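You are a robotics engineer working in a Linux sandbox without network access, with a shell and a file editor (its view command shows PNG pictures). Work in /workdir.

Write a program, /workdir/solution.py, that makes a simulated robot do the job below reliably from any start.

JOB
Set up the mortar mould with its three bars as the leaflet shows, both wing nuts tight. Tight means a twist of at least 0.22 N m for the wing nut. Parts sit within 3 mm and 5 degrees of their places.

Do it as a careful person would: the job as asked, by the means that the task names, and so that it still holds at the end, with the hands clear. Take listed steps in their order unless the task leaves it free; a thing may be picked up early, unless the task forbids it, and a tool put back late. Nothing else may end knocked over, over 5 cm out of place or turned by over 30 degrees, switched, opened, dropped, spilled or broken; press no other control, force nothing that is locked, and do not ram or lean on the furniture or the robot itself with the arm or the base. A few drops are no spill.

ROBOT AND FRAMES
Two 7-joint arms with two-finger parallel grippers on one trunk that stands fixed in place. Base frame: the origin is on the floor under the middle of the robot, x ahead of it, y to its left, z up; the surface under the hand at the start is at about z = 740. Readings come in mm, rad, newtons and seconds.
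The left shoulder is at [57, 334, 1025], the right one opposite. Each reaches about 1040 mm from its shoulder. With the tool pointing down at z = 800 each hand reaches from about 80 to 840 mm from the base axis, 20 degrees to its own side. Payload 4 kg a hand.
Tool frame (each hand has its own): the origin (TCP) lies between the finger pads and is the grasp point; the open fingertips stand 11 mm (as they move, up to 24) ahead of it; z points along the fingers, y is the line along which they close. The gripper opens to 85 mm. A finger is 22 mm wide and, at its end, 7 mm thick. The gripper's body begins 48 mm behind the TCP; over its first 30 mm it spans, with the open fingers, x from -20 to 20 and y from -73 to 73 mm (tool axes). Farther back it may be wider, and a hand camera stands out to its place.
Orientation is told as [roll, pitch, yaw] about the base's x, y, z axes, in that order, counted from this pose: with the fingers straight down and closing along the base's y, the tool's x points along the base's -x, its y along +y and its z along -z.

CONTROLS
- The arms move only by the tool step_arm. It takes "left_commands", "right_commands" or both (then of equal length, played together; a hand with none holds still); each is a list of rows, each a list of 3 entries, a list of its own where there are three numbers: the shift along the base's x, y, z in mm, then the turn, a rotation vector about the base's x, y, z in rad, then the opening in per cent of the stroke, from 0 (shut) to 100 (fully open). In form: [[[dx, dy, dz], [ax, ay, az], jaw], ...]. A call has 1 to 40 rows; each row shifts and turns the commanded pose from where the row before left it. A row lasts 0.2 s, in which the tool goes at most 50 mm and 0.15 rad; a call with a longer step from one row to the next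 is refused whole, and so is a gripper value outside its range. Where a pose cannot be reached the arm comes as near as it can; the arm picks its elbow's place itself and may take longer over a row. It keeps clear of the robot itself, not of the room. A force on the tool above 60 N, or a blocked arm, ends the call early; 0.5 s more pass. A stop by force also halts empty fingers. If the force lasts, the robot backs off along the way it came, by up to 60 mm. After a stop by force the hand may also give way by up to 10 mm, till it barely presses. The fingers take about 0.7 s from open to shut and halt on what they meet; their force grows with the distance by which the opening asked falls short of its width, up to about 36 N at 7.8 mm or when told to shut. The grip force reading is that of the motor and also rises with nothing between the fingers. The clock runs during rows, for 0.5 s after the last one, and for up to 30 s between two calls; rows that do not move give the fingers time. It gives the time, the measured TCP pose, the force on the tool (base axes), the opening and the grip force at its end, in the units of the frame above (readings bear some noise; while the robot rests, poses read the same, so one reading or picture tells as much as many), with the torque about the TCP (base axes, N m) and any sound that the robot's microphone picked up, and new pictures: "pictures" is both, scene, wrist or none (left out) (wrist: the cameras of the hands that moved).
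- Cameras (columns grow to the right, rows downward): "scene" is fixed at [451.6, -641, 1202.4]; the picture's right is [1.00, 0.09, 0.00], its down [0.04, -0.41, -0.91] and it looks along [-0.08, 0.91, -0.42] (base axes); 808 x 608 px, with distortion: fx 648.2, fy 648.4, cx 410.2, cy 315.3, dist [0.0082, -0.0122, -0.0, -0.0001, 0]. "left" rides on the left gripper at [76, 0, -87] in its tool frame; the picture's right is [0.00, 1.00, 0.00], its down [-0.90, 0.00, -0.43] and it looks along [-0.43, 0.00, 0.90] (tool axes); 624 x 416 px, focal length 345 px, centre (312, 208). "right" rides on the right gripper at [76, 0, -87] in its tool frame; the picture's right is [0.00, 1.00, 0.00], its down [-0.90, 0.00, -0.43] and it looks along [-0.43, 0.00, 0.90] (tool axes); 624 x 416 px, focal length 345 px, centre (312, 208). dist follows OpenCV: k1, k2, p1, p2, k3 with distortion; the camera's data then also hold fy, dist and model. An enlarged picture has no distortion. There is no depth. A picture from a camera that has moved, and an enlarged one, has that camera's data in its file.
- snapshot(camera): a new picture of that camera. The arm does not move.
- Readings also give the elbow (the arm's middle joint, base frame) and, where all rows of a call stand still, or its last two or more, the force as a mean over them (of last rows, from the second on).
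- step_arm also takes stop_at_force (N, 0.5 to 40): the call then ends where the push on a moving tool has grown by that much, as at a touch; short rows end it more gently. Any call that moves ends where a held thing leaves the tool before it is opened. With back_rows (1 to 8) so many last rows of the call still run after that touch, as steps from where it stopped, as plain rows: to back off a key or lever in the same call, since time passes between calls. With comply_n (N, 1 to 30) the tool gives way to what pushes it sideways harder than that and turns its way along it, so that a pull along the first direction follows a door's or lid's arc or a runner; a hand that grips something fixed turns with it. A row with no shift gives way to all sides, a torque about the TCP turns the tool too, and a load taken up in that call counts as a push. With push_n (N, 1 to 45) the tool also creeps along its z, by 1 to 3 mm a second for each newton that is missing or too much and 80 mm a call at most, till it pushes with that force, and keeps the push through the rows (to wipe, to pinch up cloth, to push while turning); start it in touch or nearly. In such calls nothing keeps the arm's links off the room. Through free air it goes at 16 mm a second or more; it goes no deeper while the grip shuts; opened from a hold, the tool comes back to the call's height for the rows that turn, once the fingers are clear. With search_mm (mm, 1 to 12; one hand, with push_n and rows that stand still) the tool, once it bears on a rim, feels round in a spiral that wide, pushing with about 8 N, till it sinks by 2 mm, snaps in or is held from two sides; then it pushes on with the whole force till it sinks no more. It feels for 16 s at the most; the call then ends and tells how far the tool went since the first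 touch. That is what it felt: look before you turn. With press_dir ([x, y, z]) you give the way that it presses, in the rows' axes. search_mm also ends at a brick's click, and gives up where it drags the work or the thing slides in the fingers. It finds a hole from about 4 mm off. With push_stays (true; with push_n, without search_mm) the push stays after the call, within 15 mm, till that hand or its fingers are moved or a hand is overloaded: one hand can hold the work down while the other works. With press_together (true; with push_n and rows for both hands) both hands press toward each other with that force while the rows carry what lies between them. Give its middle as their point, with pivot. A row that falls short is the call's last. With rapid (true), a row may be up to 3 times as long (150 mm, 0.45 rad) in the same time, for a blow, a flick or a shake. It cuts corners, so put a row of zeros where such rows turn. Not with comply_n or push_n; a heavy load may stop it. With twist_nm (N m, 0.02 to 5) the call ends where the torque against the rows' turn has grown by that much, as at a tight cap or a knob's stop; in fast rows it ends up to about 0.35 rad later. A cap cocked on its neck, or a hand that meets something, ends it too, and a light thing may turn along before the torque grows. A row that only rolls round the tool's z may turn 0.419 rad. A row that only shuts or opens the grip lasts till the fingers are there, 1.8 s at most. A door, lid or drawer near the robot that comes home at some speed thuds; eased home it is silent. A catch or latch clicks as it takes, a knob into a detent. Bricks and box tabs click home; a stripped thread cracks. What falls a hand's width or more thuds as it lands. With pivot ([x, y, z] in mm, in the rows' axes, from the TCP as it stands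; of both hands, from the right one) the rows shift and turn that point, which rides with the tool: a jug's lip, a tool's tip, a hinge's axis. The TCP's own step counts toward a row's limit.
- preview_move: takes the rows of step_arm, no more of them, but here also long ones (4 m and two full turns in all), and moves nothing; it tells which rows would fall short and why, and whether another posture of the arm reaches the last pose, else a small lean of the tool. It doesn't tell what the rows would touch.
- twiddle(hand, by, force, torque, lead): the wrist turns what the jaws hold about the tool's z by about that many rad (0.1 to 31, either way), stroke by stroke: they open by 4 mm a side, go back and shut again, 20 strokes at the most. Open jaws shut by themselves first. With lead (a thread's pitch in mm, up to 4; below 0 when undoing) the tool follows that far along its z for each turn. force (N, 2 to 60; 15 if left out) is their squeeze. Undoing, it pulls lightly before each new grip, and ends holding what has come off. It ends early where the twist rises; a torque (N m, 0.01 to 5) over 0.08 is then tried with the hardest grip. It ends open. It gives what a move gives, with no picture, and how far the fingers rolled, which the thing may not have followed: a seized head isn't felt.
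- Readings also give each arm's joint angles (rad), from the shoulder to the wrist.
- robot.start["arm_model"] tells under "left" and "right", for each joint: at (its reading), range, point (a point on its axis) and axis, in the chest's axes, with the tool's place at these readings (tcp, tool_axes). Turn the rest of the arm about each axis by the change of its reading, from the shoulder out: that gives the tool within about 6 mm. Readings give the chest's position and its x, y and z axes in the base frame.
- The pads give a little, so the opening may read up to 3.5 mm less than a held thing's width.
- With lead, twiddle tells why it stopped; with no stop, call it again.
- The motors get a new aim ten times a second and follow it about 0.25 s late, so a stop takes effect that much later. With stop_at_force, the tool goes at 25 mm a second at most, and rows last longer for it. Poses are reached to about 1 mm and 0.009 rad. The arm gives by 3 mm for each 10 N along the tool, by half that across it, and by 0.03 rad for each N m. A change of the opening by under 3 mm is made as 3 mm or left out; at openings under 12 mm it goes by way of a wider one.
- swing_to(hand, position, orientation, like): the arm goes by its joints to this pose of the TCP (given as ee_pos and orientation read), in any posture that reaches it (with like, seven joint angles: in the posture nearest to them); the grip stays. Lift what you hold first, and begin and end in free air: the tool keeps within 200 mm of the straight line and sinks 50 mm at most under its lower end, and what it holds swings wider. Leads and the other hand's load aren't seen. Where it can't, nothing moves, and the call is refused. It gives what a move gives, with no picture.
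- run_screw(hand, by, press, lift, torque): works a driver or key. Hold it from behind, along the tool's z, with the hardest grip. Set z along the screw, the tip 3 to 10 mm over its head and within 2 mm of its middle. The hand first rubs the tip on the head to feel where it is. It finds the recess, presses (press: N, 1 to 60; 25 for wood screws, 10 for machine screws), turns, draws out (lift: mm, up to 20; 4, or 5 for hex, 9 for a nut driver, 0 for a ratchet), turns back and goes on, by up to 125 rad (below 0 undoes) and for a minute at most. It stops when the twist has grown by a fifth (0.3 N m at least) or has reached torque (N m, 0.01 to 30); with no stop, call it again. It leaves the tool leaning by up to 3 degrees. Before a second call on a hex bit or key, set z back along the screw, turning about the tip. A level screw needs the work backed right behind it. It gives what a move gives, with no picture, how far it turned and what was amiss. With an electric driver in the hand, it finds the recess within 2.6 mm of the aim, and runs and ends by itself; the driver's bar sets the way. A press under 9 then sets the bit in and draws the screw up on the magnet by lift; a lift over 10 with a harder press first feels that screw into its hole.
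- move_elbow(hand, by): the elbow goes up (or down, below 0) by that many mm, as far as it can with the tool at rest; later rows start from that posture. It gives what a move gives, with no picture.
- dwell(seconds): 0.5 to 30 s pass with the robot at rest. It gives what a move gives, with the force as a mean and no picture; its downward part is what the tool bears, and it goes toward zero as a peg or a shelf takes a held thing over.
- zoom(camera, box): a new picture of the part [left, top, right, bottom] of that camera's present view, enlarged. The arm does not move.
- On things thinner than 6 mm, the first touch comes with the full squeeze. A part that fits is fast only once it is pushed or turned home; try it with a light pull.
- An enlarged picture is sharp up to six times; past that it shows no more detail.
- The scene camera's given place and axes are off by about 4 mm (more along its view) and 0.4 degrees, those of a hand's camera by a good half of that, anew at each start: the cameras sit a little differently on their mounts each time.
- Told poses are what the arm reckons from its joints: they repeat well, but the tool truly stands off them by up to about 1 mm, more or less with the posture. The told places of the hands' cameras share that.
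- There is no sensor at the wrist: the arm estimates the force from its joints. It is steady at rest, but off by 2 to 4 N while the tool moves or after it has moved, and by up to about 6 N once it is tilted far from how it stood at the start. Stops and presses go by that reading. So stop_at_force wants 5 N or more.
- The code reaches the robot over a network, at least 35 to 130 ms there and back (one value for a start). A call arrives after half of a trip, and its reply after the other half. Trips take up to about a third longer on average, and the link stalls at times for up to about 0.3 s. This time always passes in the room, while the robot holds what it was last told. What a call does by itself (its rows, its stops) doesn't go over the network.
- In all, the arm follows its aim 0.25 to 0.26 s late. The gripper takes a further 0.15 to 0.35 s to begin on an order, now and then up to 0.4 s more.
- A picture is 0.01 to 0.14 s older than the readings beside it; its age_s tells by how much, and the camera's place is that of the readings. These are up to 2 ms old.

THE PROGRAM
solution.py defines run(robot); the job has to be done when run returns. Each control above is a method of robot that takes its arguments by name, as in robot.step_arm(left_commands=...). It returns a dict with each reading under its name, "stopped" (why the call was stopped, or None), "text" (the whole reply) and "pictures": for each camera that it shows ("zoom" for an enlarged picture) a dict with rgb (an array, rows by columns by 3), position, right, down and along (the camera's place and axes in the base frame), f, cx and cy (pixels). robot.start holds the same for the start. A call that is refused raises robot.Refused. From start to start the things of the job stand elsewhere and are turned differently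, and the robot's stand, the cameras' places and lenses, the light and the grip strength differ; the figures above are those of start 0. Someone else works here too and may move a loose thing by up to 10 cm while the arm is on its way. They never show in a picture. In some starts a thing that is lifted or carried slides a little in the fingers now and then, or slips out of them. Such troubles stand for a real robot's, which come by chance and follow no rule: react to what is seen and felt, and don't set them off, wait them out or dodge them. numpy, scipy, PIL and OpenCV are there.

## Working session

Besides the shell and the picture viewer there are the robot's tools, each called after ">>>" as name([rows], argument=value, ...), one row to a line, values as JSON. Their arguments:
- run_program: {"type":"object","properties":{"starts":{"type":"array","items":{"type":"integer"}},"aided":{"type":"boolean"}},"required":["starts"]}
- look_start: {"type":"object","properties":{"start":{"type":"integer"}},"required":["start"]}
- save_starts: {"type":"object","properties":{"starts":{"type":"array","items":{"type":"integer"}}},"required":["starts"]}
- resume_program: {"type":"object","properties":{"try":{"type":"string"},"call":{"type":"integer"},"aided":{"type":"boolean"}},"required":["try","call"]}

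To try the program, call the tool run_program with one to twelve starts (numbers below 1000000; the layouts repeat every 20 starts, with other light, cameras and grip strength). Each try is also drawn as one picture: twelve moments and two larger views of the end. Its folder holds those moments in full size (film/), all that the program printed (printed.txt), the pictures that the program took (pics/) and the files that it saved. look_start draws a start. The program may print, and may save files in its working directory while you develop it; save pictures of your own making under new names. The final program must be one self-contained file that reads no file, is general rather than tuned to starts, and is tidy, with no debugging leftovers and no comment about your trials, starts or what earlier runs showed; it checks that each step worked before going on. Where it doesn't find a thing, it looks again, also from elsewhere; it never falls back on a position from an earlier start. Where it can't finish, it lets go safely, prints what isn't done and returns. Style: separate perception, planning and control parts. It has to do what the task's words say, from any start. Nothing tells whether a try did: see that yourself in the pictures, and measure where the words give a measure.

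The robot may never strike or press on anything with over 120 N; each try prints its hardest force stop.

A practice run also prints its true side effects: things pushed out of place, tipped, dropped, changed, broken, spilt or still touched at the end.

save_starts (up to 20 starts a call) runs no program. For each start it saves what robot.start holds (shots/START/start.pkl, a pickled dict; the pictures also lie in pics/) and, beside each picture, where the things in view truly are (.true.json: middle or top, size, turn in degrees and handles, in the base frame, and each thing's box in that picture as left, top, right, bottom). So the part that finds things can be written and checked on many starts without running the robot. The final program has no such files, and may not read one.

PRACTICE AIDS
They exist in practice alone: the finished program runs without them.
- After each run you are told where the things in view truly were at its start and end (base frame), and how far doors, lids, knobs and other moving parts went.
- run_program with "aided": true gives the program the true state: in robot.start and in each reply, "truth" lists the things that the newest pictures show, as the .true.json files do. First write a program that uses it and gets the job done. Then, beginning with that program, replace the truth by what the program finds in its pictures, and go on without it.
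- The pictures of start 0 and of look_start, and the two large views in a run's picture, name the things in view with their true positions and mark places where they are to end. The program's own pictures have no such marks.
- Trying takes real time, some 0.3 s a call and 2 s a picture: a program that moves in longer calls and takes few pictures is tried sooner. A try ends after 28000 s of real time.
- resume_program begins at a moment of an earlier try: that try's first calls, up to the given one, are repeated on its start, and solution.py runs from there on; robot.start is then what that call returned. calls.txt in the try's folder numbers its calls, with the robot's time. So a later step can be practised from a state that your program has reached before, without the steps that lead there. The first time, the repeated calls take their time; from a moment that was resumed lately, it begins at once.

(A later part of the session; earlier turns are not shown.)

```bash
cd /workdir && cat src/70_job.py
```

```text
# ======================================================================================
# Control: the job
# ======================================================================================

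STATIONS = {
    "left": [(400, 100, 90), (400, 310, 90), (400, 520, 90), (570, 560, 270), (570, 350, 270),
             (570, 140, 270)],
    "right": [(400, -330, 90), (400, -110, 90), (570, -70, 270), (570, -280, 270)],
}
ROUNDS = [(0, 0, 0), (70, -90, 90), (0, -50, -90)]
SURVEY_HEIGHT = 1040.0
PARKED = {side: level(420, y, SURVEY_HEIGHT, np.pi) @ DOWN for side, y in (("left", 520), ("right", -460))}
TRIES = 10
RUN_DOWN, TIGHT = 9.2 * np.pi, 0.38
PROBES = [(0, 0), (0, 0), (1, 0), (-1, 0), (0, 1), (0, -1)]


class Job:
    def __init__(self, robot):
        self.arms = {side: Arm(robot, side) for side in ("left", "right")}
        self.reaches = {side: arm.reach for side, arm in self.arms.items()}
        self.bench = Bench()
        self.measurer = None

    # ---- moving about

    def room(self, *without):
        bench = self.bench
        things = [thing for thing in bench.things + bench.lost if thing.frame is not None and thing not in without]
        return Room(things, bench.table, bench.left_edge + 40, bench.spots)

    def travel(self, arm, goal):
        """Takes the hand to the goal, with the other one out of its way."""
        for other in self.arms.values():
            parked = other.reach.eased(PARKED[other.side])
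            if other is not arm and distance(other.aim, parked) > 50:
                self.go(other, parked)
        self.go(arm, goal)

    def go(self, arm, goal):
        load = arm.load.shape.solids_at(inverse(arm.hold)) if arm.load else ()
        opening = max(arm.opening, arm.jaw * FULL_OPENING / 100)
        poses = route(arm.reach, arm.aim, goal, arm.joints[6], self.room(arm.load), opening, load)
        if poses is None:
            raise Setback(f"the {arm.side} arm has no free way")
        for stage in np.array_split(poses, 1 + len(poses) // 12):
            arm.move(*stage)
            arm.keep_elbow_up()

    def hover(self, arm, tool, height):
        """Takes the open hand to the lowest free pose that is at least height above the given one."""
        room = self.room()
        for up in range(height, 400, 15):
            goal = arm.reach.eased(raised(tool, up))
            if room.clearance(goal, FULL_OPENING) > 14:
                arm.set_jaws(FULL_OPENING)
                return self.travel(arm, goal)
        raise Setback(f"the {arm.side} hand has no room")

    # ---- finding things

    def survey(self, dx=0, dy=0, dyaw=0):
        """Pictures of the whole table from above."""
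        views = []
        for side, stations in STATIONS.items():
            arm = self.arms[side]
            arm.set_jaws(FULL_OPENING)
            own = []
            for x, y, yaw in stations:
                self.travel(arm, arm.reach.eased(level(x + dx, y + dy, SURVEY_HEIGHT, (yaw + dyaw) * DEG) @ DOWN))
                own.append(arm.look())
                if not len(self.bench.spots):
                    arm.camera.wood = wood_colour(own)
                    self.bench.note_edge(own[-1])
                    for reach in self.reaches.values():
                        reach.leftmost = self.bench.left_edge - 110
            if not len(self.bench.spots):
                mount_from_pads(own)
            views += own
        return views

    def look_round(self, place):
        """Pictures of the table round a place, from three sides."""
        tools = [level(*place[:2], self.bench.table, yaw * DEG) @ DOWN for yaw in range(0, 360, 30)]
        arm = min(self.arms.values(), key=lambda arm: np.linalg.norm(place - arm.reach.shoulder))
        views = []
        for roll in (-2.0, 0.0, 2.0):
            self.hover(arm, min(tools, key=lambda tool: abs(arm.reach.roll(raised(tool, 190)) - roll)), 190)
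            views.append(arm.look())
        return views

    def find(self, shapes):
        """Looks for what is lost, first where it was, until no thing of these shapes is missing."""
        bench = self.bench
        for thing in list(bench.lost):
            if thing in bench.lost and thing.frame is not None:
                place = thing.middle()
                bench.revise(self.look_round(place), (place[:2] - 160, place[:2] + 160))
        for offsets in ROUNDS:
            if not any(thing.shape in shapes for thing in bench.lost):
                return
            views = self.survey(*offsets)
            if not len(bench.spots):
                bench.map_table(views)
            bench.revise(views, WORK_AREA)
        for thing in bench.lost:
            if thing.shape in shapes:
                raise Setback(f"the {thing.name} is not to be seen", TRIES // 2)

    def measure_mould(self, view, marks, spread=NEARBY):
        if not self.bench.follow_mould(marks, view, spread):
            raise Setback("the mould is not where it was")

    def measure_hold(self, arm, view):
        if not self.bench.follow_load(arm.load, arm.tool @ inverse(arm.hold), view):
            raise Setback(f"the {arm.load.name} is not seen between the fingers")
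        arm.hold = inverse(arm.load.frame) @ arm.tool

    # ---- taking up and setting down

    def plan(self, things, rung):
        plans = [plan_transfer(self.reaches, thing, self.room(thing), *rung) for thing in things]
        return min(filter(None, plans), key=lambda plan: plan.cost, default=None)

    def rehearse(self, arm, plan):
        """Makes sure, before anything is gripped, that the arm can go the whole way."""
        start, end = plan.frame @ plan.grip.hold, plan.end @ plan.grip.hold
        way = [raised(start, plan.thing.lift()), raised(end, plan.entry)]
        across = route(arm.reach, *way, arm.joints[6], self.room(plan.thing), plan.grip.width,
                       plan.thing.shape.solids_at(inverse(plan.grip.hold)))
        if across is None or not arm.can_follow([start, way[0], *across, end]):
            arm.reach.troubles.append(end)
            raise Setback(f"the {arm.side} arm cannot go that way with the {plan.thing.name}")

    def pick(self, plan):
        """Takes a thing up. Until it is held, the grip counts as a trouble, so that the next try prefers another."""
        arm, thing, grip = self.arms[plan.side], plan.thing, plan.grip
        thing.frame = plan.frame
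        arm.reach.troubles.append(thing.frame @ grip.hold)
        self.hover(arm, thing.frame @ grip.hold, 70)
        self.rehearse(arm, plan)
        for height in (Room([thing]).overhead(thing.frame @ grip.hold), 0):
            if (not self.bench.follow(thing, arm.look()) or angle_between(plan.frame, thing.frame) > 0.45
                    or self.room(thing).clearance(thing.frame @ grip.hold, grip.opening) < -1.0):
                arm.reach.troubles.pop()
                raise Setback(f"the {thing.name} is not where it was")
            arm.grip = grip
            arm.set_jaws(grip.opening)
            if not arm.move(raised(thing.frame @ grip.hold, height), pace=5, stop_at_force=10):
                self.bench.forget(thing)
                raise Setback(f"the hand met something on its way down to the {thing.name}")
        arm.work_jaws(0)
        if not arm.holding():
            self.bench.forget(thing)
            raise Setback(f"the fingers missed the {thing.name}")
        arm.reach.troubles.pop()
        lift = thing.lift()
        off_centre = (inverse(arm.tool) @ thing.frame @ grip.hold)[1, 3]
        arm.load, arm.origin = thing, Thing(thing.shape, thing.frame, thing.holder, thing.seat)
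        arm.hold = inverse(thing.frame) @ arm.tool @ shift(y=off_centre)
        thing.holder = thing.seat = None
        arm.move(raised(arm.aim, lift), pace=8)

    def let_go(self, arm):
        """Opens the fingers and draws them up and away."""
        arm.load = None
        arm.work_jaws(arm.grip.release)
        arm.move(raised(arm.aim, self.room().overhead(arm.aim)), pace=15)
        arm.set_jaws(FULL_OPENING)
        arm.move(arm.reach.eased(raised(arm.aim, 40)))

    def set_down(self, arm, goal):
        """Leaves the load as goal (a Thing) says."""
        entry = goal.lift()
        self.travel(arm, raised(goal.frame, entry + 5) @ arm.hold)
        for height in (entry - 8, 0):
            self.bench.follow_load(arm.load, arm.tool @ inverse(arm.hold), arm.look())
            arm.hold = inverse(arm.load.frame) @ arm.tool
            if not arm.move(raised(goal.frame, height) @ arm.hold, pace=2, stop_at_force=7):
                break
        if goal.holder and (arm.tool - goal.frame @ arm.hold)[2, 3] > 5:
            arm.feel_in(4)
        self.bench.put(arm.load, goal.frame, goal.holder, goal.seat)
        self.let_go(arm)

    def drag(self, thing):
        """Draws a thing that cannot be gripped into the open, by pressing on it with shut fingers."""
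        plan = plan_drag(self.reaches, thing, self.room(thing))
        if plan is None:
            self.bench.forget(thing)
            raise Setback(f"the {thing.name} cannot be gripped where it lies")
        side, tool, move = plan
        arm = self.arms[side]
        self.hover(arm, tool, 50)
        self.bench.forget(thing)
        arm.work_jaws(0)
        arm.move(raised(tool, 10), pace=5, stop_at_force=10)
        arm.move(raised(arm.aim, -14), pace=2, stop_at_force=6)
        arm.move(pose(move) @ arm.aim, pace=5, push_n=10, press_dir=[0, 0, -1])
        thing.frame, arm.aim = pose(move) @ thing.frame, arm.tool
        arm.move(raised(arm.aim, 30))

    def next_move(self, things, ladder):
        """A transfer of one of the things to a place on the ladder's last rung from which the first
        can be reached, rung by rung. A rung is its places, the height of entry and the grips to use."""
        while plan := self.plan(things, ladder[-1]):
            if len(ladder) == 1 or any(self.next_move([Thing(plan.thing.shape, plan.end)], ladder[:rungs])
                                       for rungs in range(1, len(ladder))):
                return plan
            ladder[-1][0].pop(plan.goal)
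        return None

    def rearrange(self, things, seats):
        """Moves one of the things so that it is a step nearer to the seats (the ladder's first rung)."""
        shape, ladder = things[0].shape, [seats]
        as_it_lies = squared(shape, shape.laid(things[0].frame))
        for rest, grips_on in [*((rest, any_grips) for rest in RESTS[shape]), (as_it_lies, scant_grips)]:
            ladder.append((self.room().resting_places(shape, rest, things[0].middle()), 20, grips_on))
            if plan := self.next_move(things, ladder):
                self.pick(plan)
                return self.set_down(self.arms[plan.side], Thing(shape, plan.end))
        self.drag(things[0])

    def free_hands(self):
        """Puts back what is still held, draws the hands up and parks them."""
        for arm in self.arms.values():
            if arm.load and arm.holding():
                self.set_down(arm, arm.origin)
            if arm.load:
                arm.load.frame = arm.tool @ inverse(arm.hold)
                self.bench.forget(arm.load)
            if arm.jaw < 100:
                self.let_go(arm)
            if arm.aim[2, 3] < SURVEY_HEIGHT - 40:
                with suppress(Setback):
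                    arm.move(arm.reach.eased(raised(arm.aim, SURVEY_HEIGHT - arm.aim[2, 3])))
        for side in ("right", "left"):
            arm = self.arms[side]
            with suppress(Setback):
                arm.swing(arm.reach.eased(PARKED[side]))

    # ---- building in

    def fetch(self, step):
        """Picks up a part for the step so that it can be built in; gives the arm and the seat."""
        bench = self.bench
        for _ in range(6):
            self.find((BASE, step.shape))
            parts = bench.next_up(step.shape)
            goals = [raised(bench.base.frame @ seat, step.entry - step.depth) for seat in step.seats]
            seats = (goals, step.depth + 20, building_grips)
            if plan := self.plan(parts, seats):
                arm = self.arms[plan.side]
                if self.measurer is not arm:
                    self.hover(arm, plan.end @ plan.grip.hold, 70)
                    self.measure_mould(arm.look(), KIT)
                    self.measurer = arm
                self.pick(plan)
                return arm, step.seats[plan.goal]
            self.rearrange(parts, seats)
        raise Setback(f"no hand can bring the {step.shape.name} to its place")

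    def insert(self, arm, step, seat):
        """Lowers the load into the seat, as far as the fingers have room to go along."""
        def above(height, probe=(0, 0)):
            return raised(self.bench.base.frame @ shift(*probe) @ seat, height) @ arm.hold

        def height():
            return arm.tool[2, 3] - above(0)[2, 3]

        arm.load.holder, arm.load.seat = self.bench.base, seat
        self.travel(arm, above(step.entry + 18))
        room, low = self.room(arm.load), step.entry - step.depth
        while low > 0 and room.clearance(above(low - 1), arm.grip.release) > 2.5:
            low -= 1
        for probe in PROBES:
            for _ in range(2):
                view = arm.look()
                self.measure_hold(arm, view)
                self.measure_mould(view, step.marks, NEARBY / 2)
                arm.trim(above(step.entry + 3, probe))
            arm.aim = above(step.entry + 3, probe)
            arm.move(above(low or -2, probe), pace=2, stop_at_force=8)
            if height() > step.entry - 4:
                arm.feel_in(2)
            short, beyond = step.entry - 4 > height() > step.entry - step.depth + 3, low and height() < low - 1
            if short or beyond:
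                arm.move(raised(arm.aim, low - height()), pace=2, stop_at_force=20)
            if height() < step.entry - step.depth + 3:
                return
            arm.move(above(step.entry + 4, probe), pace=5)
        raise Setback(f"the {step.shape.name} does not go in")

    def inspect(self, part, marks):
        """How far the part stands above its seat."""
        arm = self.measurer
        if distance(arm.aim, part.frame) > 200:
            self.hover(arm, max((part.frame @ grip.hold for grip in GRIPS[part.shape] if not grip.cost),
                                key=lambda tool: -abs(arm.reach.roll(tool))), 70)
        view = arm.look()
        self.measure_mould(view, marks)
        height = self.bench.above_seat(part, view)
        if height is None:
            raise Setback(f"the {part.name} is not in its place")
        return height

    def build_in(self, step):
        bench = self.bench
        self.find((BASE, step.shape))
        part, placed = bench.seated(step.shape, step.seats[0]), False
        if part is None:
            arm, seat = self.fetch(step)
            part, placed = arm.load, True
            self.insert(arm, step, seat)
            bench.put(part, bench.base.frame @ seat, bench.base, seat)
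            self.let_go(arm)
        height = self.inspect(part, step.marks)
        if height > (step.entry - step.depth + 3 if part.shape is NUT else 6):
            bench.put(part, part.frame)
            raise Setback(f"the {part.name} stands {height:.0f} mm above its seat")
        if part.shape is NUT and placed:
            self.screw(self.measurer, part, RUN_DOWN, np.pi)

    def screw(self, arm, nut, angle, piece):
        """Turns a nut on by its boss, a piece at a time, until it is tight or the angle is done.

        The twist is what the hand feels at the end of a piece, less what it feels once it is open.
        """
        arm.grip = GRIPS[NUT][0]
        aligned = raised(self.bench.base.frame @ nut.seat, 1) @ arm.grip.hold
        start = plan_strokes(arm.reach, self.room(nut), aligned)
        stroke, turned, twist = (yaw_of(start) - yaw_of(aligned)) % np.pi, 0.0, 0.0
        self.hover(arm, start @ turn(stroke * Z), 40)
        arm.set_jaws(CLEAR_OF_WINGS)
        if not arm.move(start @ turn(stroke * Z), pace=5, stop_at_force=10):
            raise Setback("the hand met something on its way down to the wing nut")
        while turned < angle and twist < TIGHT:
            if stroke > np.pi - 0.2:
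                arm.roll(-np.pi)
                arm.keep_elbow_up()
                stroke -= np.pi
                arm.trim(start @ turn(stroke * Z))
            arm.work_jaws(0)
            if not arm.holding():
                raise Setback("the fingers missed the wing nut")
            before, push = yaw_of(arm.aim), {"push_n": 5} if piece > 1 and turned < np.pi else {}
            if not arm.roll(min(piece, np.pi - stroke), piece / 16, twist_nm=TIGHT - 0.03, **push):
                arm.roll(0.05)
            step = wrap(before - yaw_of(arm.aim) - 1) + 1
            twist = arm.moment[2]
            arm.work_jaws(CLEAR_OF_WINGS)
            twist -= arm.moment[2]
            stroke, turned = stroke + step, turned + step
        self.let_go(arm)
        return twist

    def tighten(self):
        """Both nuts are nearly down by now; one tightened alone would lever the far end up."""
        self.find((BASE, NUT))
        nuts = sorted(self.bench.mould((NUT,)), key=lambda nut: distance(nut.frame, self.measurer.aim))
        for nut in nuts + nuts[:1]:
            self.inspect(nut, (BASE, FRAME, GUIDE))
            if self.screw(self.measurer, nut, 2 * RUN_DOWN, np.pi / 4) < TIGHT:
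                raise Setback("a wing nut does not come tight")
        for nut in nuts:
            if self.inspect(nut, (BASE, FRAME, GUIDE)) > 3:
                raise Setback("a wing nut is stuck above the guide")

    # ---- the whole job

    def tasks(self):
        tasks = [(step.title, partial(self.build_in, step)) for step in STEPS]
        tasks.insert(-len(BAR_HOLES), ("both wing nuts tight", self.tighten))
        return tasks

    def carry_out(self, title, task):
        tries = 0
        while tries < TRIES:
            try:
                if tries or not self.bench.things:
                    self.free_hands()
                task()
                return True
            except Setback as setback:
                print(f"Setback with {title}: {setback}.")
                tries += setback.tries
        return False

    def withdraw(self):
        for _ in range(3):
            try:
                return self.free_hands()
            except Setback as setback:
                print(f"Setback with clearing the hands: {setback}.")
```

```bash
cd /workdir && cat src/37_strays.py src/40_bench.py
```

```text
# ======================================================================================
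# Perception: finding a fallen part, however it lies
# ======================================================================================

SLANTS = 8
TOLERANCES = (12.0, 7.0, 3.5)


def clear_share(solids, eye, points):
    """The share of the way from the eye to each point of a grid that is clear of all the solids."""
    shares = [solid.entry(eye, points.reshape(-1, 3)) for solid in solids]
    return np.min(shares, axis=0).reshape(points.shape[:2])


class Clues:
    """The edges and colours in a view that the known things do not explain, and how far it sees past these."""

    def __init__(self, view, things, solids, top):
        self.view = view
        grid = np.dstack(np.meshgrid(*(np.arange(1, size, 3) for size in view.size)))
        ends = apply(view.frame, 1000 * np.dstack([(grid - view.centre) / view.focal, np.ones(grid.shape[:2])]))
        self.depth, to_table = (cv2.resize(np.float32(1000 * clear_share(bodies, view.frame[:3, 3], ends)), view.size,
                                           interpolation=cv2.INTER_NEAREST) for bodies in (solids + view.blockers, [top]))
        bare, beyond = (self.depth > 999) & (to_table < 999), (self.depth > 999) & (to_table > 999)
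        self.paints = {shape: np.maximum(tint_share(view.tints, tints), view.tints[..., 2] > GLARE) * (1 - 0.7 * beyond)
                       + tint_share(view.tints, tints[:1]) * bare for shape, tints in COLOURS.items()}
        traces = [Trace(view, thing.shape, thing.frame, solids) for thing in things]
        pixels, along = (np.vstack([getattr(trace, name) for trace in traces]) for name in ("pixels", "along"))
        strength, gaps = np.linalg.norm(view.edges, axis=2), []
        for angle in np.arange(SLANTS) * np.pi / SLANTS:
            there = (strength > 0.25) & (view.edges @ (np.cos(2 * angle), np.sin(2 * angle)) > 0.85 * strength)
            plain = np.uint8(~there)
            alike = np.abs(along @ (np.cos(angle), np.sin(angle))) < 0.5
            strokes = pixels[alike, None] + along[alike, None] * [[-3], [3]]
            cv2.polylines(plain, list(strokes.round().astype(np.int32)), False, 1, 5)
            gaps.append(cv2.distanceTransform(plain, cv2.DIST_L2, 3))
        self.bustle, self.charts = cv2.GaussianBlur(np.float32(np.min(gaps, axis=0) == 0), (0, 0), 9), {}
        for tolerance in TOLERANCES:
            near = np.clip(1 - np.array(gaps) / tolerance, 0, 1)
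            self.charts[tolerance] = near - cv2.blur(near.mean(axis=0), (41, 41))

    def look_up(self, rows, points):
        """The pixel (as one index) of each point for each pose, and whether it is in sight."""
        x, y, z = (row[:, :3] @ points.T + row[:, 3:] for row in rows)
        scale = np.float32(self.view.focal) / np.maximum(z, 20)
        (width, height), (cx, cy) = self.view.size.tolist(), (self.view.centre + 0.5).tolist()
        u, v = (x * scale + cx).astype(np.int32), (y * scale + cy).astype(np.int32)
        inside = (u >= 0) & (u < width) & (v >= 0) & (v < height)
        index = (v * width + u) * inside
        return index, inside & (z < self.depth.take(index) + 3)

    def edge_votes(self, shape, frames, tolerance):
        """For each pose: how many of the shape's edge points the clues bear out, and how many are in sight."""
        point, tangent, first, second, smooth = shape.sketch
        local = (inverse(self.view.frame) @ frames).astype(np.float32)
        rows = local[:, :3].transpose(1, 0, 2)
        eye = -np.einsum("mij,mi->mj", local[:, :3, :3], local[:, :3, 3])
        first, second = (eye @ normal.T > np.sum(normal * point, axis=1) for normal in (first, second))
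        index, seen = self.look_up(rows, point)
        seen &= (first ^ second) | (first & ~smooth)
        across, down = (row[:, :3] @ np.cross(point, tangent).T - np.cross(row[:, :3], eye) @ tangent.T
                        for row in rows[:2])
        slant = np.rint(np.arctan2(down, across) * (SLANTS / np.pi)).astype(np.int32) & (SLANTS - 1)
        votes = np.sum(self.charts[tolerance].take(slant * self.depth.size + index) * seen, axis=1)
        index, shown = self.look_up(rows, np.float32(shape.core[:12]))
        paint = (np.sum(self.paints[shape].take(index) * shown, axis=1) + 0.5) / (shown.sum(axis=1) + 1)
        return votes * np.interp(paint, (0, 0.5, 1, 2), (0, 1, 1, 1.5)), seen.sum(axis=1)


class Ground:
    """The top of all that is known within an area, and how likely something unknown lies on each spot."""

    CELL, BORDER = 3.0, 45

    def __init__(self, clues, solids, table, area, is_open):
        self.table, self.grid = table, level_grid(area, table, self.CELL, self.BORDER)
        self.relief = table + 1e5 * (1 - clear_share(solids, self.grid.mean(axis=(0, 1)) + 1e5 * Z, self.grid))
        self.spots = np.dstack([self.grid[..., :2], self.relief + 6])[self.BORDER:-self.BORDER,
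                                                                      self.BORDER:-self.BORDER].reshape(-1, 3)
        signs = []
        for clue in clues:
            index, seen = clue.look_up(inverse(clue.view.frame)[:3, None], self.spots)
            signs.append((clue.bustle.take(index) * seen)[0])
        agreed = (np.sum(signs, axis=0) ** 2 - np.sum(np.square(signs), axis=0)) / np.maximum(
            np.count_nonzero(signs, axis=0), 2) ** 2
        self.odds = (np.minimum(agreed, 0.03) + 1e-4) * is_open(self.spots)

    def toss(self, shape, random, count):
        """Random poses of the shape's middle in which it rests on the table or on what stands there."""
        turns = (Rotation.from_rotvec(random.normal(size=(count, 3)) * random.choice([0, 0.15, 0.45], (count, 1)))
                 * Rotation.from_rotvec(random.uniform(0, 2 * np.pi, (count, 1)) * Z)
                 * shape.rests[random.integers(len(shape.rests), size=count)])
        places = random.choice(self.spots, count, p=self.odds / self.odds.sum()) + random.uniform(-4, 4, (count, 3))
        frames = nudges(np.column_stack([places * (1, 1, 0), turns.as_rotvec()]))
        for part in np.array_split(frames, 1 + count // 5000):
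            points = apply_all(part, shape.sketch[0][::2] - shape.middle)
            cells = np.rint((points[..., :2] - self.grid[0, 0, :2]) / self.CELL).astype(int)
            low, high = ((floor - points[..., 2]).max(axis=1)
                         for floor in (self.table, self.relief[cells[..., 1], cells[..., 0]]))
            part[:, 2, 3] = low + (high - low) * np.clip(random.uniform(-0.5, 2.0, len(part)), 0, 1)
        return frames


def novelty(shape, frames, clues, tolerance=TOLERANCES[-1]):
    """For each pose, the votes of all the clues and the number of points in sight."""
    return np.hstack([np.sum([clue.edge_votes(shape, part, tolerance) for clue in clues], axis=0)
                      for part in np.array_split(frames, 1 + len(frames) // 1000)])


def fittest(frames, merits, count):
    """The best of the poses, but only a few from each group of those that are placed much alike."""
    frames = frames[np.argsort(-merits)[:50 * count]]
    groups = np.unique(np.column_stack([frames[:, :2, 3] / 30, frames[:, 2, 2]]).round(), axis=0,
                       return_inverse=True)[1].ravel()
    order = np.argsort(groups, kind="stable")
    ranks = np.arange(len(order)) - np.searchsorted(groups[order], groups[order])
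    return frames[np.sort(order[ranks < count / 24])[:count]]


def likely_poses(shape, clues, ground, random):
    """Breeds the best of many random poses onto the clues; gives the few best that are left."""
    def merit(frames, tolerance):
        votes, seen = novelty(shape, frames @ pose(-shape.middle), clues, tolerance)
        return votes - (0.24 - 0.012 * tolerance) * seen

    size = np.ptp(shape.skin, axis=0)
    scale = np.concatenate([np.ones(3), 2.4 / np.sqrt(size @ size - size ** 2)])
    frames = ground.toss(shape, random, 400_000)
    tolerances = TOLERANCES if shape is not NUT else TOLERANCES[1:] + TOLERANCES[-1:]
    merits = merit(frames, tolerances[0])
    for keep, stage, step, rounds in ((4000, 0, 5, 3), (1500, 0, 4, 4), (600, 1, 3, 6), (200, 1, 2, 8), (80, 2, 1.5, 12)):
        frames = fittest(frames, merits, keep)
        keep = len(frames)
        for _ in range(rounds):
            changes = step * scale * random.normal(size=(keep, 9, 6)) * random.integers(2, size=(keep, 9, 6))
            changes[:, 0] = 0
            broods = frames[:, None] @ nudges(changes.reshape(-1, 6)).reshape(keep, 9, 4, 4)
            merits = merit(broods.reshape(-1, 4, 4), tolerances[stage]).reshape(keep, 9)
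            frames, merits = broods[np.arange(keep), merits.argmax(axis=1)], merits.max(axis=1)
    return fittest(frames, merits, 12) @ pose(-shape.middle)


def tiles(area, size=320.0):
    """Overlapping squares that cover the area."""
    xs, ys = (np.linspace(low + size / 2, high - size / 2, 1 + int(np.ceil((high - low - size - 1) / (0.6 * size))))
              for low, high in zip(*area))
    return [np.array([x, y]) + [[-size / 2], [size / 2]] for x in xs for y in ys]


# ======================================================================================
# Perception: what stands where
# ======================================================================================

ON_SIDE = turn(90 * DEG * X)
GREY, BRASS = ("grey",), ("brass",)
LYING_NUT = shift(0, 10.6, BOSS_RADIUS) @ ON_SIDE
LYING_DIVIDER = shift(-20, 0, 3.85) @ turn(90 * DEG * Y)
LYING_BAR = shift(-42, 0, 3.8) @ turn(85.5 * DEG * Y)
LYING_WALL = shift(0, 20, 6) @ ON_SIDE
LYING_GUIDE = shift(0, 6, 9) @ ON_SIDE


def on_end(shape):
    length, _, height = shape.skin.max(axis=0)
    return shift(-height / 2, 0, length) @ turn(90 * DEG * Y)


def likenesses(shape, frame):
    """The pose and, for a part whose top is just like its bottom, the same pose turned over."""
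    if shape not in (WALL, DIVIDER, FRAME, GUIDE):
        return [frame]
    return [frame, frame @ shift(z=np.ptp(shape.skin[:, 2])) @ turn(np.pi * Y)]


LAID_OUT = [
    Stance(BASE, ("grey", "red", "blue"), PLATE_TOP),
    Stance(WALL, GREY, 40.0),
    Stance(FRAME, ("red",), 16.0),
    Stance(GUIDE, ("blue",), 12.0),
    Stance(RACK, ("grey", "brass"), 18.0),
    Stance(HOLDER, ("grey", "yellow"), 32.0),
    Stance(NUT, GREY, 9.0, 2 * np.pi, LYING_NUT, 2.0),
]
GLARE = 0.4
COLOURS = {WALL: ("grey", "wood"), NUT: GREY, BLACK_BAR: GREY, YELLOW_BAR: ("yellow", "brass"), DIVIDER: BRASS,
           FRAME: ("red",), GUIDE: ("blue",)}
BOARD = BoardStance(LEAFLET, ("white",), 0.0, 2 * np.pi, cell=5.0)
KIT = [BASE, RACK, HOLDER, FRAME, GUIDE, YELLOW_BAR] + [WALL, NUT, BLACK_BAR] * 2 + [DIVIDER] * 4
SLOTS = {DIVIDER: (RACK, RACK_SLOTS), BLACK_BAR: (HOLDER, HOLDER_HOLES), YELLOW_BAR: (HOLDER, HOLDER_HOLES)}
WORK_AREA = ((180.0, -480.0), (950.0, 720.0))

# How far a thing may be from where it is thought to be: shifts and turns about x, y and z.
NEARBY = np.array([2.0, 2.0, 1.5, 0.002, 0.002, 0.02])
IN_SLOT = np.array([1.5, 1.5, 0.5, 0.02, 0.02, 0.03])
IN_SEAT = np.array([0.7, 0.7, 0.7, 0.003, 0.003, 0.02])
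OVER_SEAT = np.array([0.7, 0.7, 8.0, 0.03, 0.03, 0.02])
ON_STUD = np.array([0.5, 0.5, 8.0, 0.01, 0.01, 0.3])
ANYHOW = np.array([3.0, 3.0, 3.0, 0.1, 0.1, 0.1])
IN_HAND = np.array([4.0, 0.3, 4.0, 0.004, 0.1, 0.004])


@dataclass(eq=False)
class Thing:
    """If it stands in a holder or in the mould, seat is its pose in that holder's frame."""
    shape: Shape
    frame: np.ndarray = None
    holder: "Thing" = None
    seat: np.ndarray = None

    @property
    def name(self):
        return self.shape.name

    def solids(self):
        return self.shape.solids_at(self.frame)

    def skin(self):
        return apply(self.frame, self.shape.skin)

    def middle(self):
        return apply(self.frame, self.shape.middle)

    def lies_on(self, other):
        """Whether some of it is right above the other thing, which is not what it stands in."""
        skin = self.skin()
        return other not in (self, self.holder) and any(
            (solid.entry(self.middle() - 1e6 * Z, skin, -0.5) < 1).any() for solid in other.solids())

    def lift(self):
        """How far it has to rise to be clear of what it stands in."""
        sunk = self.holder.skin()[:, 2].max() - self.skin()[:, 2].min() if self.holder else 0.0
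        return 15.0 + max(sunk, 0.0)


def overlap(first, second):
    """How much of the smaller of two things would be within the other, from 0 to 1."""
    def inside(one, other):
        points = apply(one.frame, np.vstack([one.shape.skin, np.tile(one.shape.core, (len(one.shape.skin) // 8, 1))]))
        return np.mean(np.min([solid.gap(points) for solid in other.solids()], axis=0) < -1.5)
    return max(inside(first, second), inside(second, first))


def squared(shape, frame):
    """A lying nut may have rolled until a wing touches; it is gripped just as if it had not."""
    if shape is not NUT or abs(frame[2, 2]) > 0.7:
        return frame
    return frame @ turn(-wrap(np.arctan2(frame[2, 0], frame[2, 1]), np.pi) * Z)


def fit_either_way(shape, frame, *arguments, **options):
    """As fit, but also tries the poses that look much the same: a wall turned round, a nut turned a little."""
    angles = {WALL: [180], NUT: [-20, -10, 10, 20]}.get(shape, [])
    found, *others = (fit(shape, squared(shape, frame) @ turn(angle * DEG * Z), *arguments, **options)
                      for angle in (0, *angles))
    return best_of([found] + [other for other in others if other.support > found.support + 0.03])


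def colour_match(thing, views, others):
    """How well the views show a part's colour where it is thought to be, from 0 to 1."""
    if thing.shape not in COLOURS:
        return 1.0
    points = apply(thing.frame, thing.shape.core)
    colours = np.vstack([view.colours(view.pixels(points), view.tints)[view.shows(points, others)]
                         for view in views])
    colours = colours[colours[:, 2] < GLARE]
    return min(1.0, 2 * tint_share(colours, COLOURS[thing.shape]).mean()) if len(colours) else 1.0


class Bench:
    """The things on the table whose places are known, and those that have yet to be found."""

    SURE, GONE = 0.24, 0.3

    def __init__(self):
        self.table, self.left_edge, self.spots = 740.0, 440.0, np.zeros((0, 3))
        self.things, self.lost, self.refuted = [], [Thing(shape) for shape in KIT], []
        self.base, self.top = self.lost[0], None
        self.random = np.random.default_rng(0)

    def loose(self, shape):
        return [thing for thing in self.things if thing.shape is shape and thing.holder is not self.base]

    def next_up(self, shape):
        """The loose parts of a shape that may be taken next: first those that lie on other things."""
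        parts = self.loose(shape)
        return [part for part in parts if any(map(part.lies_on, self.things))] or parts

    def mould(self, shapes):
        """The base and the parts built in on it, as far as they are of these shapes."""
        return [thing for thing in self.things
                if thing.shape in shapes and self.base in (thing, thing.holder)]

    def seated(self, shape, seat):
        """The part that is built in at the seat, if there is one."""
        return next((part for part in self.mould((shape,)) if distance(part.seat, seat) < 20), None)

    def solids(self, *without):
        return [solid for thing in self.things if thing not in without for solid in thing.solids()]

    def put(self, thing, frame, holder=None, seat=None):
        """Notes where a thing is; what stands in it goes along."""
        thing.frame, thing.holder, thing.seat = frame, holder, seat
        if thing in self.lost:
            self.lost.remove(thing)
            self.things.append(thing)
        for other in self.things:
            if other.holder is thing:
                other.frame = frame @ other.seat

    def forget(self, thing):
        if thing in self.things:
            self.things.remove(thing)
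            self.lost.append(thing)

    def revise(self, views, area):
        """Follows the things that have shifted, forgets those that are gone and looks for all that are lost."""
        for thing in [thing for thing in self.things if not thing.holder and thing.shape in KIT]:
            found = fit(thing.shape, thing.frame, views, others=self.solids(thing))
            if found.seen > len(thing.shape.edges) / 4 and found.support < self.GONE:
                self.forget(thing)
            elif found.seen > len(thing.shape.edges) / 4 and found.support > 2 * self.GONE:
                self.put(thing, self.settled(thing.shape, found.frame))
        self.accept(self.on_table(views, area), views)
        self.accept([*self.in_slots(views), *self.in_seats(views)], views)
        for _ in range(2):
            self.accept(self.astray(views, area), views, 0.3)

    def wanted(self, shape):
        return [thing for thing in self.lost if thing.shape is shape]

    def on_table(self, views, area):
        """Likely places of fixtures, and of parts not seen so far, as they are laid out; each with its merit."""
        for stance in LAID_OUT:
            if any(thing.frame is None or thing.shape not in COLOURS for thing in self.wanted(stance.shape)):
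                for score, frame in candidates(stance, views, area, self.table, 8):
                    found = fit_either_way(stance.shape, frame, views)
                    yield score * found.support, Thing(stance.shape, self.settled(stance.shape, found.frame))

    def astray(self, views, area):
        """Likely places of lost parts, however they lie; each with its merit."""
        shapes, solids = [shape for shape in COLOURS if self.wanted(shape)], self.solids()
        clues = [Clues(view, self.things, solids, self.top) for view in views if shapes]
        for tile in tiles(area):
            grid = level_grid(tile, self.table, 40.0).reshape(-1, 3)
            near = [clue for clue in clues if (clue.view.shows(grid) & self.is_open(grid)).mean() > 0.1]
            ground = Ground(near, solids, self.table, tile, self.is_open) if len(near) > 1 else None
            for shape in shapes if ground else ():
                for frame in likely_poses(shape, near, ground, self.random):
                    found = self.fit_fallen(shape, frame, [clue.view for clue in near], solids)
                    votes, seen = novelty(shape, found.frame[None], near).ravel()
                    part = Thing(shape, self.settled(shape, found.frame))
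                    yield 0.8 * found.support * votes / max(seen, 70) * self.is_open(part.middle()[None])[0], part

    def fit_fallen(self, shape, frame, views, solids):
        """Fits a part as resting on the bare table, unless it is clearly propped up by something."""
        free = fit_either_way(shape, frame, views, ANYHOW, solids, axes=pose(apply(frame, shape.middle)))
        frame = shift(*apply(free.frame, shape.middle)[:2], self.table) @ shape.laid(free.frame)
        rested = fit_either_way(shape, frame, views, others=solids, trials=lattice((6, 1.5), (6, 1.5), 0, 0, 0, 0))
        return rested if rested.support > free.support - 0.06 else free

    def is_open(self, points):
        """Which of the points are over the table, and not over the leaflet."""
        points = points * (1, 1, 0) + (0, 0, self.table + 1)
        covered = [solid.gap(points) < 0 for leaflet in self.loose(LEAFLET) for solid in leaflet.solids()]
        return (self.top.gap(points) < 0) & ~np.any(covered, axis=0)

    def settled(self, shape, frame):
        """The pose, made level and brought onto the table as far as it all but is so."""
        frame = squared(shape, frame)
        up = min(np.vstack([frame[:3, :3].T, -frame[:3, :3].T]), key=lambda axis: -axis[2])
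        middle = pose(apply(frame, shape.middle))
        levelled = middle @ turn(np.cross(up, Z)) @ inverse(middle) @ frame
        if np.abs(apply(levelled - frame, shape.skin)[:, 2]).max() < 1.5:
            frame = levelled
        above = apply(frame, shape.skin)[:, 2].min() - self.table
        return shift(z=-above if above < 2 else 0) @ frame

    def in_slots(self, views):
        """Likely places of lost dividers and bars in their holders, each with its merit."""
        for shape, (kind, slots) in SLOTS.items():
            for holder, x in itertools.product(self.loose(kind) if self.wanted(shape) else (), slots):
                seat = shift(x, 0, HOLDER_FLOOR)
                found = fit(shape, holder.frame @ seat, views, IN_SLOT, holder.solids())
                yield 0.5 * found.support, Thing(shape, found.frame, holder, seat)

    def in_seats(self, views):
        """Lost parts that are seen in, or stuck over, the seats that they were meant for."""
        for part in self.lost:
            if part.holder is self.base and self.base in self.things:
                found = self.fit_over_seat(part, views)
                yield 0.45 * found.support, Thing(part.shape, found.frame, self.base, part.seat)

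    def accept(self, sightings, views, crowding=0.0):
        """Takes the best sightings for the lost things, unless they overlap others by more than crowding."""
        solids = self.solids()
        sightings = [(merit * colour_match(seen, views, solids) * self.trust(seen), seen) for merit, seen in sightings]
        for merit, seen in sorted(sightings, key=lambda pair: -pair[0]):
            wanted = self.wanted(seen.shape)
            others = [thing for thing in self.things if thing is not seen.holder and thing.holder not in self.lost]
            if merit > self.SURE and wanted and all(overlap(seen, other) <= crowding for other in others):
                self.put(wanted[0], seen.frame, seen.holder, seen.seat)

    def trust(self, seen):
        """Falls each time that a closer look has shown no such thing at that place."""
        return 0.85 ** sum(other.shape is seen.shape and np.linalg.norm(other.middle() - seen.middle()) < 10
                           for other in self.refuted)

    def map_table(self, views):
        """Notes the leaflet, which is in the hands' way, the spots with bare wood round them and the table's top."""
        score, frame = candidates(BOARD, views, WORK_AREA, self.table, 1)[0]
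        if score > 0.4:
            self.things.append(Thing(LEAFLET, frame))
        grid = level_grid(WORK_AREA, self.table, 5.0)
        bare = ndimage.binary_closing(plan_view(views, grid, ("wood",))[..., 0] > 0.3)
        room = 5.0 * ndimage.distance_transform_edt(np.pad(bare, 1))[1:-1, 1:-1]
        self.spots = grid[::6, ::6][room[::6, ::6] > 45]
        patches = ndimage.label(room > 10)[0]
        widest = grid[patches == np.bincount(patches[patches > 0]).argmax()]
        self.top = Solid((widest[:, None] + block((-15, 15), (-15, 15), (-5, 5)).corners).reshape(-1, 3))

    def note_edge(self, view):
        """Notes how far to the left the table is seen to go; beyond it there may be anything."""
        grid = level_grid(((330, 300), (800, 900)), self.table, 5.0)
        wood = ndimage.binary_opening(plan_view([view], grid, ("wood",))[..., 0] > 0.5, np.ones((5, 9)))
        for y in grid[wood.any(axis=1), 0, 1]:
            if 0 < y - self.left_edge < 30:
                self.left_edge = y

    def follow(self, thing, view):
        """Measures a thing that is about to be picked up; tells whether it is still there."""
        found = fit_either_way(thing.shape, thing.frame, [view], IN_SLOT if thing.holder else NEARBY,
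                               self.solids(thing), reaches=(6, 4, 2),
                               trials=lattice((4.5, 1.5), (4.5, 1.5), 0, 0, 0, 0))
        if found.support < self.GONE:
            self.refuted.append(replace(thing))
            self.forget(thing)
            return False
        thing.frame = found.frame if thing.holder else self.settled(thing.shape, found.frame)
        return True

    def follow_mould(self, shapes, view, spread=NEARBY):
        """Measures the mould by its parts of these shapes; tells whether it is still there."""
        parts, whole = self.mould(shapes), Shape("mould")
        for part in parts:
            whole.join(part.shape, pose() if part is self.base else part.seat)
        flat = level(*self.base.frame[:2, 3], self.table, yaw_of(self.base.frame))
        found = fit(whole, flat, [view], spread, self.solids(*parts), reaches=(6, 3, 2))
        if found.support < self.GONE:
            self.forget(self.base)
            return False
        self.put(self.base, found.frame)
        return True

    def follow_load(self, thing, expected, view):
        """Measures a thing that may have slid between the fingers; tells whether it is seen there."""
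        near, far = (fit(thing.shape, expected, [view], IN_HAND, axes=view.tool @ shift(z=12),
                         reaches=(4, 3, 2), trials=trials)
                     for trials in (lattice((3, 0.5), 0, (2, 1), 0, (0.04, 0.02), 0),
                                    lattice((8, 1), 0, (12, 1.5), 0, (0.24, 0.03), 0)))
        found = far if far.support > near.support + 0.08 else near
        thing.frame = found.frame if found.support >= self.GONE else expected
        return found.support >= self.GONE

    def fit_over_seat(self, part, views):
        """Fits a part that is in its seat, or stuck on the way there; a nut may be turned any way."""
        def fitted(spread, rise, yaw=0):
            return fit(part.shape, self.base.frame @ part.seat @ turn(yaw * DEG * Z), views, spread,
                       self.solids(part), trials=lattice(0, 0, (rise, 1), 0, 0, 0) + rise * np.eye(6)[2])

        if part.shape is NUT:
            return best_of(fitted(ON_STUD, 10, yaw) for yaw in range(0, 180, 12))
        home, stuck = fitted(IN_SEAT, 0), fitted(OVER_SEAT, 15)
        return stuck if 0.85 * stuck.support > home.support else home

    def above_seat(self, part, view):
        """How far a part stands above its seat; None if it is not seen there."""
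        found = self.fit_over_seat(part, [view])
        if found.support < self.GONE:
            self.forget(part)
            return None
        part.frame = found.frame
        if part.shape is NUT:
            part.seat = level(*place_of(part.seat), yaw_of(inverse(self.base.frame) @ found.frame))
        return (part.skin() - apply(self.base.frame @ part.seat, part.shape.skin))[:, 2].max()
```

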